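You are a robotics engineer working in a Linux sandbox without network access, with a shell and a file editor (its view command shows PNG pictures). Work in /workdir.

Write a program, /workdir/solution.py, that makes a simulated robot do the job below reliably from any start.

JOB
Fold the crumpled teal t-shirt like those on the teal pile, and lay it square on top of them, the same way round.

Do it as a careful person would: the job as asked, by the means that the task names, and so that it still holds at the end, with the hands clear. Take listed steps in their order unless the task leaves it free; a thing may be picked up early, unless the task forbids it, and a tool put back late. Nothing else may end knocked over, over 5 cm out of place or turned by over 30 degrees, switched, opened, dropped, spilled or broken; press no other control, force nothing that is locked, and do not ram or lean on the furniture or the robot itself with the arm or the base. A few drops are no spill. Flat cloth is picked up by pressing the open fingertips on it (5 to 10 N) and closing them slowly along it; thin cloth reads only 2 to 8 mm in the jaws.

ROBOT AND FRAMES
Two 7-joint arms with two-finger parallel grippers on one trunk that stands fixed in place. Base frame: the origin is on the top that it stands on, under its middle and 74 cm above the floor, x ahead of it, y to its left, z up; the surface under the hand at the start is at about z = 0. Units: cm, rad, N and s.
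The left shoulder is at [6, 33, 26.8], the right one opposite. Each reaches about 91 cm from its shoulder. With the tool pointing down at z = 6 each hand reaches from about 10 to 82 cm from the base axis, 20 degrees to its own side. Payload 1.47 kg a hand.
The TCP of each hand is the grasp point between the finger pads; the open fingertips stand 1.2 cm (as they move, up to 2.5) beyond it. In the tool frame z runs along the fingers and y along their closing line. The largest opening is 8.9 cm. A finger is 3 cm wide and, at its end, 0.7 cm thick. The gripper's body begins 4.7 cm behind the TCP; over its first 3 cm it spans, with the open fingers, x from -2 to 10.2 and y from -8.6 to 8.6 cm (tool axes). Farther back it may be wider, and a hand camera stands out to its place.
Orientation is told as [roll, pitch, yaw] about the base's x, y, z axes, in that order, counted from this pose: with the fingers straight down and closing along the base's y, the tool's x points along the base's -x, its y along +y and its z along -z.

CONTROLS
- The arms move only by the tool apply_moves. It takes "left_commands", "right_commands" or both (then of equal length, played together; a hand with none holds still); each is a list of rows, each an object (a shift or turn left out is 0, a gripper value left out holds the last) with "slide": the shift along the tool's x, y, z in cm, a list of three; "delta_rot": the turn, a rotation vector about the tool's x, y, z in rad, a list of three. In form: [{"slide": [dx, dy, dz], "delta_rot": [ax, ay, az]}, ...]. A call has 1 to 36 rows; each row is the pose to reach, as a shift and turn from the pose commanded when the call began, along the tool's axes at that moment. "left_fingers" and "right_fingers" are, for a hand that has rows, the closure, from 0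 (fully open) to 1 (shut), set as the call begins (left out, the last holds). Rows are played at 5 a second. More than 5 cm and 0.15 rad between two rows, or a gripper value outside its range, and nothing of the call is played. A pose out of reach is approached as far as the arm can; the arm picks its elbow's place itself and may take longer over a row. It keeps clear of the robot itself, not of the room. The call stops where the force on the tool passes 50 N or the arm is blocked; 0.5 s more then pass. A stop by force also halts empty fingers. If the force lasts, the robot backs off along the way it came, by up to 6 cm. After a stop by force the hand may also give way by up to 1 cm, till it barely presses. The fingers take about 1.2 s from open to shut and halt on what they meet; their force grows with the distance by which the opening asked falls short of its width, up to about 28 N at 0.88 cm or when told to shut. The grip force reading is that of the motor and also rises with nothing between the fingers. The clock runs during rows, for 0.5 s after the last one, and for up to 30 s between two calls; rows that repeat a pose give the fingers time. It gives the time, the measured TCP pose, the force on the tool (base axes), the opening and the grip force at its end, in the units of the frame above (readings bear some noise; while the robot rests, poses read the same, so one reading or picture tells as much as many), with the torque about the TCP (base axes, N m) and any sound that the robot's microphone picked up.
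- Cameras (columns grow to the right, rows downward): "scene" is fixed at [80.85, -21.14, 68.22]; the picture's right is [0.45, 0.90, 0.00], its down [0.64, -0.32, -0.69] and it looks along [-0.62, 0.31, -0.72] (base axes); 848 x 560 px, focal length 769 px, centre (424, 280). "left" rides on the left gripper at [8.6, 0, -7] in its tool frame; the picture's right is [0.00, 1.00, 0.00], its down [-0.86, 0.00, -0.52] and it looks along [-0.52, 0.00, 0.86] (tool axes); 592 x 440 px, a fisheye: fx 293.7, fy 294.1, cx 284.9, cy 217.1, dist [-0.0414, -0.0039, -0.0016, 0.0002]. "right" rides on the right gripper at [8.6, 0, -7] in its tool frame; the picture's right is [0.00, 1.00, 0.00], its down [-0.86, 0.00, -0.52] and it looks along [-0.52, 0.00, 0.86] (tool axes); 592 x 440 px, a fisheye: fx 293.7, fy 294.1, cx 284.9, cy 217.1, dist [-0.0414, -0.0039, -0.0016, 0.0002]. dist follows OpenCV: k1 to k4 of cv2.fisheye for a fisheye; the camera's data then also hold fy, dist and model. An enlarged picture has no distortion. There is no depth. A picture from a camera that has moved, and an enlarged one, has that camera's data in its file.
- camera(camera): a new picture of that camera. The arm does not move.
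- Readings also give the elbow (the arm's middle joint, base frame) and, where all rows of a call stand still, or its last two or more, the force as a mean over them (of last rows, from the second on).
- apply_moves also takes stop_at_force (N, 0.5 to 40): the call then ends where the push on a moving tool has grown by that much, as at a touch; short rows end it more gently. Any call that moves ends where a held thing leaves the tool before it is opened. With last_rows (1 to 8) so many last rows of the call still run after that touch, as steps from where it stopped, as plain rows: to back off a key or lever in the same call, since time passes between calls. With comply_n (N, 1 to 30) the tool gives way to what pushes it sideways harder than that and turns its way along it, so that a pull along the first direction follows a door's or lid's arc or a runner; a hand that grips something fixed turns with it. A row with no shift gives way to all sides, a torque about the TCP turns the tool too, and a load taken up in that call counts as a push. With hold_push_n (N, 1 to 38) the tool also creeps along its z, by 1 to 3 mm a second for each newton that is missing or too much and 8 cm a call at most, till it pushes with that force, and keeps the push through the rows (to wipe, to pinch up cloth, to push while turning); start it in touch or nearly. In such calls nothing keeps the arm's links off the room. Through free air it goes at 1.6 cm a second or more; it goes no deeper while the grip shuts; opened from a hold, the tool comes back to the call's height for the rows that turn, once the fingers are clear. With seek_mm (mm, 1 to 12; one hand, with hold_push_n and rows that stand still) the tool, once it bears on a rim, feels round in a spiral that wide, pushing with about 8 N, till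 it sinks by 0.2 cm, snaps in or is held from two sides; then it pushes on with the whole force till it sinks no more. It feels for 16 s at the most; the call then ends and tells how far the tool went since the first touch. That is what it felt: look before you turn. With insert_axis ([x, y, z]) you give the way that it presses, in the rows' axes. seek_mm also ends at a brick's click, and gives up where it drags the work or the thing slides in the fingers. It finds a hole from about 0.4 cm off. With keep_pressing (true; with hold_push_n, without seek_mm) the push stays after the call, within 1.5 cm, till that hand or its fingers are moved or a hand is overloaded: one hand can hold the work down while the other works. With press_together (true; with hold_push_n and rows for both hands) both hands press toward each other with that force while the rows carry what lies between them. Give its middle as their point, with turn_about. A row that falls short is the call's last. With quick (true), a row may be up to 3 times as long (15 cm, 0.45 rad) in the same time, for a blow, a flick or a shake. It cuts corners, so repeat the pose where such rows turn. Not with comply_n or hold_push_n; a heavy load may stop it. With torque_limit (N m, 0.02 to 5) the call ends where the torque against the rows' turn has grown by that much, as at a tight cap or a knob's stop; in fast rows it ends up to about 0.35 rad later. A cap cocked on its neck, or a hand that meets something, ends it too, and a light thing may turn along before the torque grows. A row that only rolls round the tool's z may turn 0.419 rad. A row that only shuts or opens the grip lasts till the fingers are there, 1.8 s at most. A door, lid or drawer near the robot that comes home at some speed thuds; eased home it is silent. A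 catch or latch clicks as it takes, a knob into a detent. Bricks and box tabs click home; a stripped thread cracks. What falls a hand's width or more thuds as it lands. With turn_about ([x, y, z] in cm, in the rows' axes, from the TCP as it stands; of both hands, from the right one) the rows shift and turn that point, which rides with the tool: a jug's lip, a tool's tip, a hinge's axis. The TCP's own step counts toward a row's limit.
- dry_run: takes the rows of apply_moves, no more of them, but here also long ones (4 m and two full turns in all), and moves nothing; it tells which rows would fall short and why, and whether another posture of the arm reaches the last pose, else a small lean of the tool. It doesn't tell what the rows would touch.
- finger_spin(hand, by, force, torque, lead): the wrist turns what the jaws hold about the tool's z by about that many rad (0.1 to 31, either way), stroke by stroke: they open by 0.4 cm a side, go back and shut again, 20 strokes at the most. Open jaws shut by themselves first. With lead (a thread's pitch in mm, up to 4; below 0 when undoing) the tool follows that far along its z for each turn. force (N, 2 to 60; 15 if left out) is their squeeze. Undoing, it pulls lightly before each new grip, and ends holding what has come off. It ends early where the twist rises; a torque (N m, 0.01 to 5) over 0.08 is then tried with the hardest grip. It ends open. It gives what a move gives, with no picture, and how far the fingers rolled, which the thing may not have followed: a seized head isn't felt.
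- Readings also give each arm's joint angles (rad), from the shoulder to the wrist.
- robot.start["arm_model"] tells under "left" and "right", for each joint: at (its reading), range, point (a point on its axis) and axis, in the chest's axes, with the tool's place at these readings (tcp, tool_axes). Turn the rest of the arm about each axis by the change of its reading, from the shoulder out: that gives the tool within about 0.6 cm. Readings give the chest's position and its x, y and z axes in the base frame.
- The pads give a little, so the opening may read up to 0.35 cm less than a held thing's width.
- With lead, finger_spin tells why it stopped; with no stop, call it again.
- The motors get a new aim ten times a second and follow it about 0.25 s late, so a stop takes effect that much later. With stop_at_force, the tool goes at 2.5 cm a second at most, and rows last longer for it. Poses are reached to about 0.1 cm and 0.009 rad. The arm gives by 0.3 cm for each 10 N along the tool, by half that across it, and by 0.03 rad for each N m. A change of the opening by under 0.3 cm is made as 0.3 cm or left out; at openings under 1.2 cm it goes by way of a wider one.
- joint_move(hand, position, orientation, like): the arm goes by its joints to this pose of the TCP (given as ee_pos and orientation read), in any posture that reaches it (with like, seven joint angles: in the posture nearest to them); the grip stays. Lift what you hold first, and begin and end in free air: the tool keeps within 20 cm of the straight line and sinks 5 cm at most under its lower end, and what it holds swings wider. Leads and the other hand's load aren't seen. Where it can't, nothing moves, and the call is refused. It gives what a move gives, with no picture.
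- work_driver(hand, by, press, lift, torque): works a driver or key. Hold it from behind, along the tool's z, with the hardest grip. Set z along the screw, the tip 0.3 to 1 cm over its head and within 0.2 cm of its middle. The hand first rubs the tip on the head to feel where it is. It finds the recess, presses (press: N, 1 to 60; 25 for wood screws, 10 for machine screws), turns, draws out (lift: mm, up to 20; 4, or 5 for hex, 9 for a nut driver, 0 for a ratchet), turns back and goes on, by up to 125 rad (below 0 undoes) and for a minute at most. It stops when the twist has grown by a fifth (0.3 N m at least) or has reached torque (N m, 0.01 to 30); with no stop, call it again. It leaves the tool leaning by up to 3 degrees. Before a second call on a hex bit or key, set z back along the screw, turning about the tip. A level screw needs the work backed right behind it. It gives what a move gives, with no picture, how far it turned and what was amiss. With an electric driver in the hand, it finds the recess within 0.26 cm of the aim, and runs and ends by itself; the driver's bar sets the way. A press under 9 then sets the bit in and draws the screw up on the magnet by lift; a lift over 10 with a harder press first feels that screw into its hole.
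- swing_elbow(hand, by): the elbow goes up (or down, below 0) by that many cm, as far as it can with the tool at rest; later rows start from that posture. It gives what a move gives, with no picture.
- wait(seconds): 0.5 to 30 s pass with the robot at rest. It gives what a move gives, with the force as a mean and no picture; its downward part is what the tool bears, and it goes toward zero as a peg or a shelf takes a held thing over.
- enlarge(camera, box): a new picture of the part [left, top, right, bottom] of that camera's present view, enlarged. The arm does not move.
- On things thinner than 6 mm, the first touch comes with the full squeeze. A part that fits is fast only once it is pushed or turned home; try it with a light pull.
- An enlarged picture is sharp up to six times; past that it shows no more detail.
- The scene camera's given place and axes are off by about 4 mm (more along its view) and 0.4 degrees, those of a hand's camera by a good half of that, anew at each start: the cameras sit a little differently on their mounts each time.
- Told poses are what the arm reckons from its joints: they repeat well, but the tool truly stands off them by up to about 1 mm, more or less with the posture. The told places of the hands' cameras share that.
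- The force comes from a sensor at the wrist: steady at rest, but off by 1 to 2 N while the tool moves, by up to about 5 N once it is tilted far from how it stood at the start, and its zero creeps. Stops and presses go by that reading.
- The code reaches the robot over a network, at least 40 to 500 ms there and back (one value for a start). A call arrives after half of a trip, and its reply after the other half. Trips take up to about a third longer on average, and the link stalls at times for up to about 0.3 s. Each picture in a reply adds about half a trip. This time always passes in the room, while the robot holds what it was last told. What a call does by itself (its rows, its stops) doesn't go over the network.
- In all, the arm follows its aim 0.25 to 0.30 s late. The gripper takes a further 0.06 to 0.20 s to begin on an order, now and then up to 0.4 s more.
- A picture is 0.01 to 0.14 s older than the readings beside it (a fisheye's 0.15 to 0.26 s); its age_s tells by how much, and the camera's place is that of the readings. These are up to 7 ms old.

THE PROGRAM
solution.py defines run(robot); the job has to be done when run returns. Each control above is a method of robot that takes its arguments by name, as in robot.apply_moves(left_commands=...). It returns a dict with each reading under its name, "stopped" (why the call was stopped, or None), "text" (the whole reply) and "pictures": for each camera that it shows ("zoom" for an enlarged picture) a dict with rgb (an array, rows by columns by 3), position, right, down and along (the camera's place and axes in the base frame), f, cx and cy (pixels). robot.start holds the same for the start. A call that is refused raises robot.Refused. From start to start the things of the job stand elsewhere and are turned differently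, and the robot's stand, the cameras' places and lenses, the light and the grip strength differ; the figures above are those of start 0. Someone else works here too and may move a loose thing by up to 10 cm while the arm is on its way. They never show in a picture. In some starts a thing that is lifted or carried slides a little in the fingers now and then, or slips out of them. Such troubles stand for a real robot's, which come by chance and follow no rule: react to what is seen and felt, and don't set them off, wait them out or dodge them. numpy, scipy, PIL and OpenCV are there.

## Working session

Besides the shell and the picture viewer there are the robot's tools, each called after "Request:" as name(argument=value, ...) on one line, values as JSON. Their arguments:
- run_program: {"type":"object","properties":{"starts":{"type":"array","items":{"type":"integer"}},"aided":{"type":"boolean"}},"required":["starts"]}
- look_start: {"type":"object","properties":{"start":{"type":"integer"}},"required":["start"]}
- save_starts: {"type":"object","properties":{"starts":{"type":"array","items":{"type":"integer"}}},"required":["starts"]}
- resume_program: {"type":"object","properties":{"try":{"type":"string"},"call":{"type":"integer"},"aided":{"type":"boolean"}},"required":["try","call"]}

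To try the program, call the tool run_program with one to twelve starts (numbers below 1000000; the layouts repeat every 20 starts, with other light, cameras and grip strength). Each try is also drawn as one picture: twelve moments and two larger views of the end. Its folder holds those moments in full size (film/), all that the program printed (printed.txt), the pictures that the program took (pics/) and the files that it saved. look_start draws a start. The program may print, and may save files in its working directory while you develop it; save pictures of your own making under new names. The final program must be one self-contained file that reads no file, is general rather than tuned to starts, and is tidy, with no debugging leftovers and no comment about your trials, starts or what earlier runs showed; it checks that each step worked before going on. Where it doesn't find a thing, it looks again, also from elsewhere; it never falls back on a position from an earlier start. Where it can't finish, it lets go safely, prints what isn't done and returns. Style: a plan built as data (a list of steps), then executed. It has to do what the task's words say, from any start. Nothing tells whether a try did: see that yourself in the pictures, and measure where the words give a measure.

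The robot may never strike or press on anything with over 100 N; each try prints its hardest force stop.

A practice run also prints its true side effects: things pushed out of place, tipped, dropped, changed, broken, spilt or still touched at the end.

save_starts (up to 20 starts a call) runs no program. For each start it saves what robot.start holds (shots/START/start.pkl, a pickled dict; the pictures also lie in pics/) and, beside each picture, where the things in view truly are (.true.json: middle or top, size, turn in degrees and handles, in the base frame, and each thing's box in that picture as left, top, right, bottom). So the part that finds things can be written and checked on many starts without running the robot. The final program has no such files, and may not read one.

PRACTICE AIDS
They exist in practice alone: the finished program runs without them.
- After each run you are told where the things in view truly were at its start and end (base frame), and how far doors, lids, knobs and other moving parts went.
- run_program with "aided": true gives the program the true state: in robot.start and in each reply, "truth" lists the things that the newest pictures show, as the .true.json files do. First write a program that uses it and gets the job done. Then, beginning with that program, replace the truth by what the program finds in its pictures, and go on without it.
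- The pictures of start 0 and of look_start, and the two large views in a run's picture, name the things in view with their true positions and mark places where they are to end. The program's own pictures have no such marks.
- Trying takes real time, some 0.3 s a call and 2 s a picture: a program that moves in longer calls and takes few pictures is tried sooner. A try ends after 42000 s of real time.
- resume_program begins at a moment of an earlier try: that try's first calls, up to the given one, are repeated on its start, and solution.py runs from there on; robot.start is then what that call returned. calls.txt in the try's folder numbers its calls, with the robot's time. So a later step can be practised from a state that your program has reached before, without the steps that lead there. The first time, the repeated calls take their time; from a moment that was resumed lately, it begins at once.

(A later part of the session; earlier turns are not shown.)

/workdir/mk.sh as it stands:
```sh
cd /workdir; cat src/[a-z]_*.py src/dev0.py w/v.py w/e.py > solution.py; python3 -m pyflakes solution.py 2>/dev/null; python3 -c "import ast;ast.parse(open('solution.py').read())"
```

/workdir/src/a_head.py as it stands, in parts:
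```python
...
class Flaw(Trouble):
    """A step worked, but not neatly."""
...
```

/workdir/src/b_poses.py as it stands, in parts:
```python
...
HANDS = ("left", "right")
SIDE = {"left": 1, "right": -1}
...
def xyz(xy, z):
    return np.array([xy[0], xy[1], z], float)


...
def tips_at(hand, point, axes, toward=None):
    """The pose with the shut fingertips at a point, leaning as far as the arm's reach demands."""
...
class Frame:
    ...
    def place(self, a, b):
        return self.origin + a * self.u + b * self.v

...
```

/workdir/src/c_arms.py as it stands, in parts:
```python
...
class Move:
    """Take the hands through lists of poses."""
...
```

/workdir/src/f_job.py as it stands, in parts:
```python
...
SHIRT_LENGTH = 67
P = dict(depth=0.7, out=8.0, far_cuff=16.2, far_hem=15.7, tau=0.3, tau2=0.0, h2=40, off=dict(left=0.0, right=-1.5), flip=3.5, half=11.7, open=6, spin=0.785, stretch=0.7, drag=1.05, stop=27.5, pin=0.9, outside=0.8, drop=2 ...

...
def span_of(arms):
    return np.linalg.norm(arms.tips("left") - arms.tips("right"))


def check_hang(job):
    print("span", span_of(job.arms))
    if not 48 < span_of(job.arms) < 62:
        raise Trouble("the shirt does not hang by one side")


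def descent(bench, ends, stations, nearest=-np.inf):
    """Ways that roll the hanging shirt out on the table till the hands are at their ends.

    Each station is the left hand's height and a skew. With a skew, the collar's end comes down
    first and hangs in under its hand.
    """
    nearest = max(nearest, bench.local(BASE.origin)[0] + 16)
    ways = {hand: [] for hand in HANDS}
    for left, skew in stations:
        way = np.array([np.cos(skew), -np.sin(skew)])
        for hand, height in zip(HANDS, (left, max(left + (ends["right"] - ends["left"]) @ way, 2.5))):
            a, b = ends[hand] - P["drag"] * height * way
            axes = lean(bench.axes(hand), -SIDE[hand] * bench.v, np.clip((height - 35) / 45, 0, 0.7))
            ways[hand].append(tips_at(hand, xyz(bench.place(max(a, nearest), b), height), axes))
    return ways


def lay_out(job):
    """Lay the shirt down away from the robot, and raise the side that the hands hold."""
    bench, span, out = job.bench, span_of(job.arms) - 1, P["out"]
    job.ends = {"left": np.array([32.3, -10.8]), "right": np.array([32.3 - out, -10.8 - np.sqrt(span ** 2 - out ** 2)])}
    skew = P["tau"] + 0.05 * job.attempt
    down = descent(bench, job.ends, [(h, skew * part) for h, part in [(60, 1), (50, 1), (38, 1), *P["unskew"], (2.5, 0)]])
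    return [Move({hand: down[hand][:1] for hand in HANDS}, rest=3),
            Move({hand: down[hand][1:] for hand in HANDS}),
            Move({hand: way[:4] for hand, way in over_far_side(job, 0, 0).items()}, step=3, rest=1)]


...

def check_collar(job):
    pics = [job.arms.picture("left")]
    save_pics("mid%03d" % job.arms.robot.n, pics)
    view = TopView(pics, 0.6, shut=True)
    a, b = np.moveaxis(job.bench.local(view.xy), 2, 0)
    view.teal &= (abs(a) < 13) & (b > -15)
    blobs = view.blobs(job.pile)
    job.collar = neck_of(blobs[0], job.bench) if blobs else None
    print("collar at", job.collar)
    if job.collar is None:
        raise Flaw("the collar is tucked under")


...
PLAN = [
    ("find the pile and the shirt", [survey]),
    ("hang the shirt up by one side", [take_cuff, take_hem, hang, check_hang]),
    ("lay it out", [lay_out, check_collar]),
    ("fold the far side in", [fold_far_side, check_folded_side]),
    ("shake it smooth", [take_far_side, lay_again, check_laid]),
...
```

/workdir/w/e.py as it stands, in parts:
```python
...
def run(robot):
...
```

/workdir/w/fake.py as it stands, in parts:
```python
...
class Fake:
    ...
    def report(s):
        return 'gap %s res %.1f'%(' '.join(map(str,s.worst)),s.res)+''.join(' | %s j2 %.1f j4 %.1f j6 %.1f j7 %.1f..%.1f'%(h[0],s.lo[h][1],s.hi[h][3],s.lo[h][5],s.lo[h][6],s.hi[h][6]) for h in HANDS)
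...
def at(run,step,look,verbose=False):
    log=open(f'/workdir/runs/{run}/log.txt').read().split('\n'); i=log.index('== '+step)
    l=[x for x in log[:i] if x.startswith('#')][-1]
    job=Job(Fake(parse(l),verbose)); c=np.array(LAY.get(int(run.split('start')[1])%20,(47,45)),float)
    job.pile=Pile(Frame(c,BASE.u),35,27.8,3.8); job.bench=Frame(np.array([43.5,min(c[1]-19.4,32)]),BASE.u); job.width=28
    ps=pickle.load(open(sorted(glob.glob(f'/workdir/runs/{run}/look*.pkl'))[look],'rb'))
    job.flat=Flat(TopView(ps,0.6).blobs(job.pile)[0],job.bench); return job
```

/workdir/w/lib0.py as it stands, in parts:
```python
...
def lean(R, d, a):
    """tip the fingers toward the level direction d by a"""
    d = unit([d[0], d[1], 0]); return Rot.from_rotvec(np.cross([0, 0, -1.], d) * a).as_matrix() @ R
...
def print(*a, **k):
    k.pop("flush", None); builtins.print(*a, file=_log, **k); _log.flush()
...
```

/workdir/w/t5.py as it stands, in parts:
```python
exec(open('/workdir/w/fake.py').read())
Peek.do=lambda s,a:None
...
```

View /workdir/w/o.jpg

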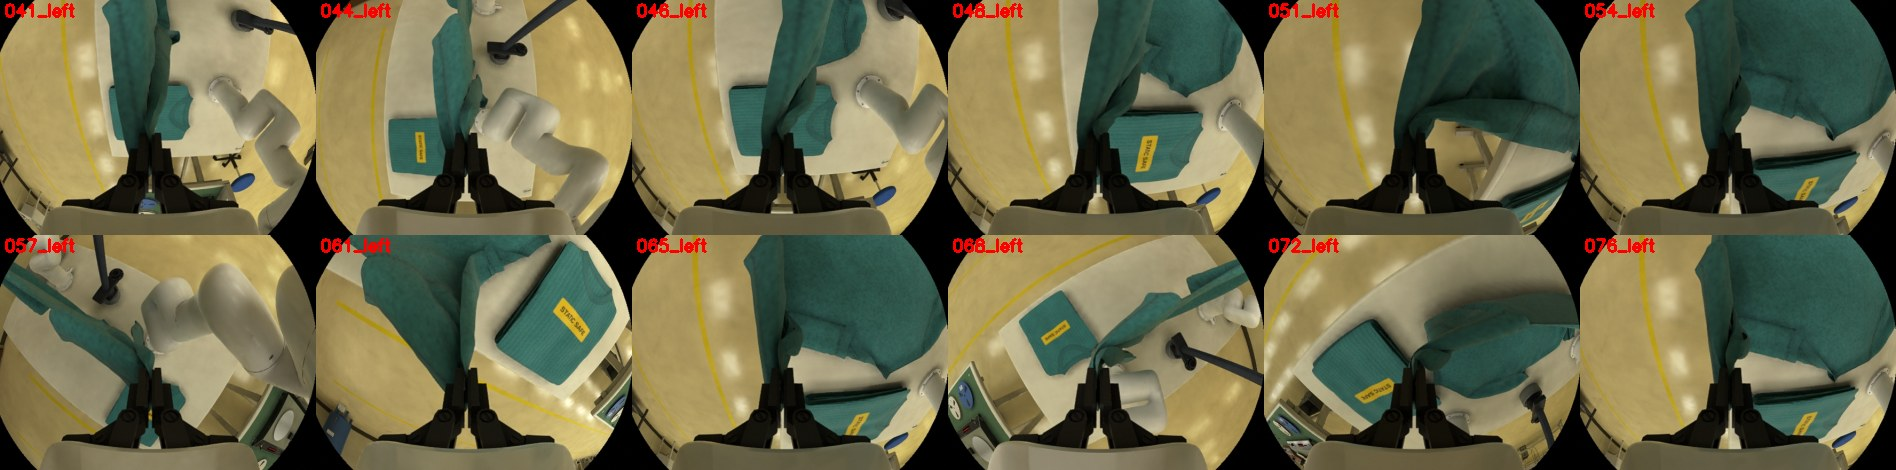

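```bash
cd /workdir && cat > w/ed.py <<'E'
import re
class Ed:
    def __init__(s,p): s.p='/workdir/src/'+p; s.s=open(s.p).read()
    def sub(s,a,b):
        assert s.s.count(a)==1,(s.s.count(a),a); s.s=s.s.replace(a,b); s.save()
    def func(s,name,new):
        m=re.search(r'^(def|class) %s\b.*?\n\n\n'%name,s.s,re.S|re.M); s.s=s.s[:m.start()]+(new.strip('\n')+'\n\n\n' if new else '')+s.s[m.end():]; s.save()
    def save(s): open(s.p,'w').write(s.s)
E
python3 - <<'E'
import sys; sys.path.insert(0,'/workdir/w')
from ed import Ed
e=Ed('f_job.py')
e.sub('unskew=[(24, 1), (20, 0.4), (16, -0.1), (10, 0)]','unskew=[(24, 1), (23, 0.33), (22, -0.33), (14, -0.17)]')
e.sub('''            axes = lean(bench.axes(hand), -SIDE[hand] * bench.v, np.clip((height - 35) / 45, 0, 0.7))
            ways[hand].append(tips_at(hand, xyz(bench.place(max(a, nearest), b), height), axes))
''','''            ways[hand].append(holding_up(hand, bench, max(a, nearest), b, height))
''')
e.sub('def descent(','''def holding_up(hand, bench, a, b, height):
    """The pose of a hand that holds the shirt up; high up it leans toward the other one."""
    axes = lean(bench.axes(hand), -SIDE[hand] * bench.v, np.clip((height - 35) / 45, 0, 0.7))
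    return tips_at(hand, xyz(bench.place(a, b), height), axes)


def descent(''')
e.sub('skew = P["tau"] + 0.05 * job.attempt\n    down = descent(bench, job.ends, [(h, skew * part)','down = descent(bench, job.ends, [(h, P["tau"] * part)')
e.sub('def lay_out(','''def tip_collar_open(job):
    """If the collar has come to lie folded over, hang the shirt aslant so that it falls open."""
    if not job.attempt:
        return []
    span = span_of(job.arms) - 0.5
    ways = {hand: [] for hand in HANDS}
    for left, right in ((45, 48), (42, 72)):
        ways["left"].append(holding_up("left", job.bench, -12, -12, left))
        ways["right"].append(holding_up("right", job.bench, -12, -12 - np.sqrt(span ** 2 - (right - left) ** 2), right))
    return [Move(ways, rest=6)]


def lay_out(''')
e.sub('[lay_out, check_collar]','[tip_collar_open, lay_out, check_collar]')
e.sub('''    print("span", span_of(job.arms))
    if not 48 < span_of(job.arms) < 62:''','''    job.span = span_of(job.arms)
    print("span", job.span)
    if not 48 < job.span < 62:''')
e.sub('bench, span, out = job.bench, span_of(job.arms) - 1, P["out"]','bench, span, out = job.bench, job.span - 1, P["out"]')
e.sub('    span = span_of(job.arms) - 0.5\n    ways','    span = job.span - 1\n    ways')
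e.sub('raise Flaw("the collar is tucked under")','raise Flaw("the collar lies folded over")')
E
cat > w/v.py <<'E'
def vary():
    pass
def resume(job):
    PLAN[:] = PLAN[2:5]; P["first"] = 1
    job.bench.origin[0] = 42.9; job.span = 54.86
E
sh mk.sh; python3 - <<'E'
exec(open('/workdir/w/fake.py').read())
for r in ('040_start172','040_start161'):
    job=at(r,'check_collar',1); job.bench.origin[1]=min(job.bench.origin[1],26); job.attempt=1; job.span=54.8; job.arms.robot.verbose=True; job.arms.run(tip_collar_open(job)+lay_out(job)[:1]); print(job.arms.robot.report())
E
```

```text
   31,14,44 o0.0,0.2,1.6 j0.7,-0.5,-0.1,1.9,0.1,1.7,-1.0 e-2,40,55 | 31,-33,74 o0.6,0.6,-1.2 j0.5,-0.3,-0.7,0.9,0.7,2.1,-1.5 e2,-39,56 36.8 cam cam
   16,35,62 o-0.0,0.6,1.6 j0.7,-0.8,-0.4,1.4,0.3,2.3,-1.0 e-6,47,50 | 16,-19,70 o-0.0,0.7,-1.6 j0.3,-0.6,-0.2,1.2,0.8,2.2,-0.9 e-5,-37,54 47.1 cam cam
gap 36.8 cam cam res 0.0 | l j2 -0.9 j4 2.0 j6 1.1 j7 -1.3..-1.0 | r j2 -0.6 j4 2.1 j6 0.9 j7 -1.8..-0.9
   31,4,44 o0.0,0.2,1.6 j0.9,-0.3,-0.1,1.8,0.1,1.6,-0.8 e3,37,56 | 30,-42,74 o0.8,0.3,-1.2 j0.4,-0.4,-0.7,1.0,0.4,2.0,-1.9 e-1,-39,55 36.8 cam cam
   16,25,62 o-0.0,0.6,1.6 j0.9,-0.9,-0.3,1.6,0.3,2.1,-0.7 e-6,48,50 | 16,-29,70 o-0.0,0.7,-1.6 j0.3,-0.5,-0.5,1.1,0.8,2.5,-1.0 e-3,-39,55 44.9 cam cam
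gap 36.8 cam cam res 0.0 | l j2 -0.9 j4 1.8 j6 1.1 j7 -1.1..-0.7 | r j2 -0.5 j4 2.0 j6 1.0 j7 -2.1..-1.0
```

Request:
resume_program(try="040_start172", call=36, aided=true)

```text
start 172: the program ran to its end; ended at 137 s after 34 calls; force stops 0; side effects: none; picture: runs/042_start172/film.png
truly, at the start (base frame, cm): teal t-shirt middle [43.6, -1.8, 2.0], its own corners (two of the hem, then the upper outer ends) [[56.6, 0.2, 0.2], [52.4, 3.2, 0.2], [51.9, -0.1, 0.5], [47.2, 4.3, 6.8]], the middle of its top edge [40.2, -26.3, 0.8], 26% lying open; folded teal t-shirt middle [37.0, 44.9, 2.9], turned 91.0 degrees
truly, at the end (base frame, cm): teal t-shirt middle [40.3, -5.9, 0.6], its own corners (two of the hem, then the upper outer ends) [[48.9, -41.7, 1.6], [25.6, -40.5, 0.1], [18.2, 7.2, 0.1], [37.8, 12.7, 1.1]], the middle of its top edge [42.0, 17.3, 1.2], 68% lying open; folded teal t-shirt middle [37.0, 44.9, 2.9], turned 91.0 degrees; folded teal t-shirt middle [36.4, 45.7, 0.9], turned 89.0 degrees
FLAW the collar lies folded over
FLAW the collar lies folded over
TROUBLE check_laid the shirt does not lie spread out face down
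```

```bash
cd /workdir; wc -l src/* w/v.py w/e.py; cat mk.sh; cat src/a_head.py src/b_poses.py src/c_arms.py
```

```text
   26 src/a_head.py
  143 src/b_poses.py
  232 src/c_arms.py
  141 src/d_see.py
   25 src/dev0.py
  102 src/e_read.py
  400 src/f_job.py
    5 w/v.py
   23 w/e.py
 1097 total
cd /workdir; cat src/[a-z]_*.py src/dev0.py w/v.py w/e.py > solution.py; python3 -m pyflakes solution.py 2>/dev/null; python3 -c "import ast;ast.parse(open('solution.py').read())"
"""Fold the crumpled teal t-shirt and lay it square on the teal pile.

The shirt is hung up by a cuff and the hem corner below it, and laid face down beside the pile.
Both sides are folded in and the hem is folded up. The packet is then lifted by its fold, which
turns it face up as it is laid on the pile. Lengths are in cm, in the base frame.
"""
from dataclasses import dataclass

import cv2
import numpy as np
from scipy.ndimage import map_coordinates
from scipy.spatial.transform import Rotation


class Trouble(Exception):
    """A step did not work."""


class Flaw(Trouble):
    """A step worked, but not neatly."""


class Moved(Trouble):
    """The shirt is no longer where it was seen."""


# ------------------------------------------------------------------ poses
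HANDS = ("left", "right")
SIDE = {"left": 1, "right": -1}
SHOULDER = {hand: np.array([6.0, 33.0 * side, 26.8]) for hand, side in SIDE.items()}
EASY_POSTURE = {"left": [0.5, -0.4, -0.1, 2.1, 0.2, 1.3, -1.2], "right": [0.2, -0.4, -0.2, 2.1, 0.0, 1.5, -1.5]}
DOWN = np.diag([-1.0, 1.0, -1.0])              # the tool's axes at zero roll, pitch and yaw
UP = np.array([0.0, 0.0, 1.0])
CAMERA = np.array([8.6, 0.0, -7.0])            # in the tool frame
WIDEST = 8.9
TIPS = 2.5                                     # shut fingertips beyond the TCP
WRIST = 24.7                                   # behind the TCP
ARM = 62.5                                     # from shoulder to wrist, nearly straight
HAND_BALLS = np.array([[0, 0, 0, 3], [0, 3, -8, 4.5], [0, -3, -8, 4.5], [*CAMERA, 2.3], [0, 0, -17, 5.5]])


def unit(v):
    return np.asarray(v, float) / np.linalg.norm(v)


def left_of(v):
    return np.array([-v[1], v[0]])


def heading(v):
    return np.arctan2(v[1], v[0])


def xyz(xy, z):
    return np.array([xy[0], xy[1], z], float)


def turn(rotvec):
    return Rotation.from_rotvec(rotvec).as_matrix()


def upright(yaw):
    return turn(UP * yaw) @ DOWN


def closing_along(hand, line):
    """Upright axes whose fingers close along a level line, in the range that the wrist likes."""
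    yaw = (heading(line) - np.pi / 2) * SIDE[hand] % np.pi
    return upright(yaw * SIDE[hand])


def lean(axes, toward, angle):
    """Tip the fingers toward a level direction."""
    return turn(np.cross(unit(xyz(toward, 0)), UP) * angle) @ axes


def strain(hand, tcp, axes):
    """How far from the shoulder the wrist has to be for this pose."""
    way = tcp - WRIST * axes[:, 2] - SHOULDER[hand]
    along = way @ axes[:, 2]
    return np.hypot(along, np.linalg.norm(way - along * axes[:, 2]) - 7.6)


def tips_at(hand, point, axes, toward=None):
    """The pose with the shut fingertips at a point, leaning as far as the arm's reach demands."""
    toward = point - SHOULDER[hand] if toward is None else toward
    for angle in np.arange(0, 1.31, 0.02):
        leaning = lean(axes, toward, angle)
        tcp = point - TIPS * leaning[:, 2]
        if strain(hand, tcp, leaning) <= ARM:
            break
    while tcp[2] < 22 and np.linalg.norm((tcp - WRIST * leaning[:, 2] - SHOULDER[hand])[:2]) < 25 and leaning[2, 2] < -0.8:
        leaning = lean(leaning, SHOULDER[hand] - point, 0.02)
        tcp = point - TIPS * leaning[:, 2]
    return tcp, leaning


def reaches(hand, point, axes):
    return strain(hand, *tips_at(hand, point, axes)) <= ARM


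def arc(hand, start, end, axes, tilt, z, rise=0.8, spin=0.0):
    """Poses that swing the fingertips over a fold line; z holds the first and last height."""
    radius, way = np.linalg.norm(end - start) / 2, []
    for part in np.linspace(0, 1, 9)[1:]:
        place = start + (end - start) * (1 - np.cos(np.pi * part)) / 2
        height = np.interp(part, [0, 0.5], z) + rise * radius * np.sin(np.pi * part)
        way.append(tips_at(hand, xyz(place, height), lean(turn(UP * spin * min(1, 2 * part)) @ axes, start - end, tilt * part ** 0.5)))
    return way


def tips_beyond(opening):
    return np.interp(opening, [2.7, 4.0, 5.3, 7.1, WIDEST], [TIPS, 2.4, 2.25, 1.85, 1.2])


def pinch_pose(hand, xy, axes, opening, floor):
    """The pose with the open fingertips astride a place and the lowest of them at a height."""
    sideways = left_of(axes[:2, 1])
    sideways = sideways * np.sign(sideways @ (xy - SHOULDER[hand][:2]))
    _, axes = tips_at(hand, xyz(xy, floor + 0.5), axes, sideways)
    drop = abs(axes[2, 1]) * (opening / 2 + 0.5) + abs(axes[2, 0]) * 1.2
    return xyz(xy, floor + drop) - tips_beyond(opening) * axes[:, 2], axes


def rows_through(starts, ways, step):
    """Cut each hand's way into equally many rows that are short enough to be played."""
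    rows = {hand: [starts[hand]] for hand in ways}
    for goals in zip(*ways.values()):
        legs = {}
        for hand, (tcp, axes) in zip(ways, goals):
            here, now = rows[hand][-1]
            legs[hand] = here, now, tcp - here, Rotation.from_matrix(axes @ now.T).as_rotvec()
        count = max(max(np.linalg.norm(shift) / step, np.linalg.norm(spin) / 0.13) for _, _, shift, spin in legs.values())
        for part in np.linspace(0, 1, int(count) + 2)[1:]:
            for hand, (here, now, shift, spin) in legs.items():
                rows[hand].append((here + shift * part, turn(spin * part) @ now))
    return {hand: way[1:] for hand, way in rows.items()}


def hand_gap(one, other):
    """The free space between two hands in these poses."""
    a, b = (tcp + HAND_BALLS[:, :3] @ axes.T for tcp, axes in (one, other))
    return (np.linalg.norm(a[:, None] - b, axis=2) - HAND_BALLS[:, 3] - HAND_BALLS[:, 3:]).min()


@dataclass
class Frame:
    """Level axes on the table: u across the shirt, v along it toward its collar."""
    origin: np.ndarray
    u: np.ndarray

    @property
    def v(self):
        return left_of(self.u)

    def place(self, a, b):
        return self.origin + a * self.u + b * self.v

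    def local(self, xy):
        return (xy - self.origin) @ np.column_stack([self.u, self.v])

    def axes(self, hand):
        """Upright, closing along u, with the camera on the side of the other hand."""
        return upright(heading(self.u) + SIDE[hand] * np.pi / 2)


BASE = Frame(np.zeros(2), np.array([1.0, 0.0]))


# ------------------------------------------------------------------ arms
class Arms:
    """The robot's controls in terms of base-frame poses, with a watch on what the hands hold."""

    def __init__(self, robot):
        self.robot = robot
        self.state = robot.start
        self.holding = set()

    def pose(self, hand):
        angles = self.state[hand + "_orientation"]
        return np.array(self.state[hand + "_ee_pos"], float), Rotation.from_euler("xyz", angles).as_matrix() @ DOWN

    def tips(self, hand):
        tcp, axes = self.pose(hand)
        return tcp + TIPS * axes[:, 2]

    def has_cloth(self, hand):
        return self.state[hand + "_gripper_width"] > 0.05

    def play(self, rows, opening=None, **call):
        """One call of apply_moves; rows maps hands to lists of poses."""
        poses = [rows.get(hand) or [self.pose(hand)] * max(map(len, rows.values())) for hand in HANDS]
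        gap_now = hand_gap(*map(self.pose, HANDS))
        if min(map(hand_gap, *poses)) < min(0.5, gap_now - 0.1):
            raise Trouble("the hands would meet")
        for hand, way in rows.items():
            tcp, axes = self.pose(hand)
            call[hand + "_commands"] = [{"slide": (axes.T @ (p - tcp)).tolist(),
                                         "delta_rot": Rotation.from_matrix(axes.T @ r).as_rotvec().tolist()} for p, r in way]
            if opening is not None:
                call[hand + "_fingers"] = 1 - opening / WIDEST
        self.state = self.robot.apply_moves(**call)
        lost = {hand for hand in self.holding if not self.has_cloth(hand)}
        self.holding -= lost
        if lost:
            raise Trouble("the cloth slipped out of the " + " and ".join(sorted(lost)) + " hand")
        if self.state["stopped"]:
            raise Trouble("a move was stopped: " + str(self.state["stopped"]))

    def move(self, ways, opening=None, step=4.5, rest=0):
        """Take the hands through their lists of poses; a row that falls short is passed over."""
        misses = 0
        while True:
            rows = rows_through({hand: self.pose(hand) for hand in ways}, ways, step)
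            rows = {hand: way + way[-1:] * rest for hand, way in rows.items()}
            count = len(next(iter(rows.values())))
            self.play({hand: way[:36] for hand, way in rows.items()}, opening)
            done = min(count, 36)
            if "out of reach" in self.state["text"]:
                misses += 1
                off = np.max([[np.linalg.norm(p - self.pose(hand)[0]) for p, _ in way[:36]] for hand, way in rows.items()], 0)
                done = len(off) - np.argmin(off[::-1])
                if off.min() > 3 or misses > 5:
                    raise Trouble("a pose is out of reach")
            if done >= count - rest:
                return
            ways = {hand: way[done:count - rest] for hand, way in rows.items()}
            opening, step = None, step + 0.1

    def grip(self, hands, opening, rows):
        self.play({hand: [self.pose(hand)] * rows for hand in hands}, opening)

    def unwind(self, hand, posture=None):
        """Take an empty hand by its joints to an easy posture."""
        tcp, axes = self.pose(hand)
        way = tcp[:2] - SHOULDER[hand][:2]
        place = SHOULDER[hand][:2] + unit(way) * np.clip(np.linalg.norm(way), 35, 55)
        if tcp[2] < 14:
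            self.move({hand: [(xyz(tcp, 15), axes)]})
        self.state = self.robot.joint_move(hand=hand, position=[*place, 32.0], like=posture or EASY_POSTURE[hand],
                                           orientation=[0, 0, SIDE[hand] * np.pi / 2])

    def awkward(self, hand):
        joints = self.state[hand + "_joint angles"]
        return abs(joints[1]) > 1.2 or abs(joints[2]) > 1.2 or abs(joints[4]) > 1.6 or not 0 < joints[5] < 2.6

    def picture(self, hand):
        return self.robot.camera(camera=hand)["pictures"][hand]

    def close_up(self, hand, point, half):
        """An enlarged picture of what lies within `half` of a point."""
        whole = self.picture(hand)
        u, v = project(whole, point)
        size = half * whole["f"] / np.linalg.norm(point - whole["position"])
        box = np.clip([u - size, v - size, u + size, v + size], 0, whole["rgb"].shape[1::-1] * 2)
        return self.robot.enlarge(camera=hand, box=box.astype(int).tolist())["pictures"]["zoom"]

    def hover(self, spots, frame, height=38):
        """Hold the open hands' cameras over places on the table, as near as they reach."""
        ways = {}
        for hand, spot in spots.items():
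            if self.awkward(hand):
                self.unwind(hand)
            axes = lean(frame.axes(hand), -SIDE[hand] * frame.v, 0.35)
            tcp = xyz(spot - (axes @ CAMERA)[:2], height)
            while strain(hand, tcp, axes) > ARM - 1:
                tcp = tcp - xyz(unit((tcp - SHOULDER[hand])[:2]), 0)
            ways[hand] = [(tcp, axes)]
        self.move(ways, WIDEST, rest=1)

    def look(self, spots, frame):
        self.hover(spots, frame)
        return [self.picture(hand) for hand in spots]

    def run(self, steps):
        for step in steps:
            step.do(self)


@dataclass
class Move:
    """Take the hands through lists of poses."""
    ways: dict
    opening: float = None
    step: float = 4.5
    rest: int = 0

    def do(self, arms):
        arms.move(self.ways, self.opening, self.step, self.rest)


@dataclass
class Pinch:
    """Come down on the cloth and shut the fingers, again if they catch too little or too much."""
    spots: dict                                # hand: (place, tool axes)
    opening: float
    floor: float = 0.05                        # the height of the lowest fingertip
    deeper: float = 0.15
    thinnest: float = 0.0
    thickest: float = 2.0
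    inward: tuple = (0, 0)                     # the way to more cloth
    sweep: dict = None                         # the hands' shift as they shut, so that one finger stands still
    shirt: object = None                       # as it was seen; it must still lie there

    def do(self, arms):
        floor, further = dict.fromkeys(self.spots, self.floor), 0
        for attempt in range(4):
            opening = self.opening + 2 * further
            poses = {hand: pinch_pose(hand, xy + np.multiply(self.inward, further), axes, opening, floor[hand])
                     for hand, (xy, axes) in self.spots.items() if hand not in arms.holding}
            if attempt:
                arms.grip(poses, 4, 1)
            arms.move({hand: [(tcp + 5 * UP, axes)] for hand, (tcp, axes) in poses.items()}, opening, rest=1)
            if self.shirt and not all(self.shirt.still_in(arms.picture(hand)) for hand in poses):
                raise Moved("the shirt has been moved")
            arms.play({hand: [(tcp + rise * UP, axes) for rise in (2.5, 0)] for hand, (tcp, axes) in poses.items()}, stop_at_force=20)
            rise = max(0, tips_beyond(4.4) - tips_beyond(opening))
            closing = np.minimum(np.arange(1, opening * 0.67 + 3) / (opening * 0.67), 1)
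            arms.play({hand: [(tcp + xyz(self.sweep[hand] * part if self.sweep else (0, 0), rise * min(1, 2 * part)), axes) for part in closing]
                       for hand, (tcp, axes) in poses.items()}, 0)
            weak = [hand for hand in poses if arms.has_cloth(hand) and arms.state[hand + "_grip_force"] < 15]
            if weak:
                arms.grip(weak, 0, 3)
            for hand in poses:
                width = arms.state[hand + "_gripper_width"]
                if not arms.has_cloth(hand):
                    floor[hand] -= self.deeper
                elif self.thinnest < width < self.thickest or attempt == 3:
                    arms.holding.add(hand)
                elif width >= self.thickest:
                    floor[hand] += 0.7 * self.deeper
            if arms.holding >= set(self.spots):
                return
            further = min(further + (1 if self.thinnest else 0.25), 2)
        raise Trouble("the fingers did not catch the cloth")


@dataclass
class Gather:
    """Add the cloth that lies ahead to what the hands hold: one finger pins, the other reaches out and draws in."""
    pins: dict                                 # hand: (place, tool axes)
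    ahead: np.ndarray
    opening: float

    def poses(self, openings, slope, floor):
        """The hands' poses at these openings; the reaching finger is at the floor when wide open, the pinning one higher by the slope."""
        ways = {}
        for hand, (place, axes) in self.pins.items():
            tcp, axes = pinch_pose(hand, place + self.ahead * self.opening / 2, lean(axes, -self.ahead, slope / self.opening), self.opening, floor)
            ways[hand] = [(tcp - xyz(self.ahead * (self.opening - max(w, 0.9)) / 2, 0) - (tips_beyond(w) - tips_beyond(self.opening)) * axes[:, 2], axes)
                          for w in openings]
        return ways

    def do(self, arms):
        held = {hand: arms.state[hand + "_gripper_width"] for hand in self.pins}
        openings = np.clip(np.arange(1.5, self.opening + 4.5, 1.5), 0, self.opening)
        for floor in (0, -0.15, -0.3):
            arms.holding.clear()
            arms.move(self.poses(openings, 0, 1.2), self.opening)
            arms.play(rows_through({hand: arms.pose(hand) for hand in HANDS}, self.poses([self.opening], P["pin"], floor), 1), stop_at_force=20)
            arms.move(self.poses(self.opening - openings, P["pin"], floor), 0)
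            arms.grip(HANDS, 0, 3)
            if all(arms.state[hand + "_gripper_width"] > width + 0.1 for hand, width in held.items()):
                arms.holding.update(self.pins)
                return
        raise Trouble("the shoulders were not caught")


@dataclass
class Tauten:
    """Draw the hands apart till the pull of the cloth between them has grown by so much."""
    pull: float
    shares: tuple = (1, 1)                     # cm a step, for the left and the right hand
    most: int = 8

    def do(self, arms):
        line = unit(xyz(arms.pose("left")[0] - arms.pose("right")[0], 0))
        pulls = []
        for _ in range(self.most):
            pulls.append(np.subtract(arms.state["right_ft_force"], arms.state["left_ft_force"]) @ line / 2)
            if pulls[-1] - min(pulls) > self.pull:
                return
            arms.move({hand: [(arms.pose(hand)[0] + SIDE[hand] * share * line, arms.pose(hand)[1])]
                       for hand, share in zip(HANDS, self.shares)})


@dataclass
class Release:
    """Open the fingers a little, draw them out of the cloth and rise."""
    hands: tuple = HANDS
    opening: float = 3.1
    draw: bool = True

    def do(self, arms):
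        arms.holding -= set(self.hands)
        arms.grip(self.hands, self.opening, 2 if self.opening < 4 else 4)
        poses = {hand: arms.pose(hand) for hand in self.hands}
        if self.draw:
            arms.move({hand: [(tcp - 4 * axes[:, 2] + rise * UP, axes) for rise in (0.5, 8)] for hand, (tcp, axes) in poses.items()})
```

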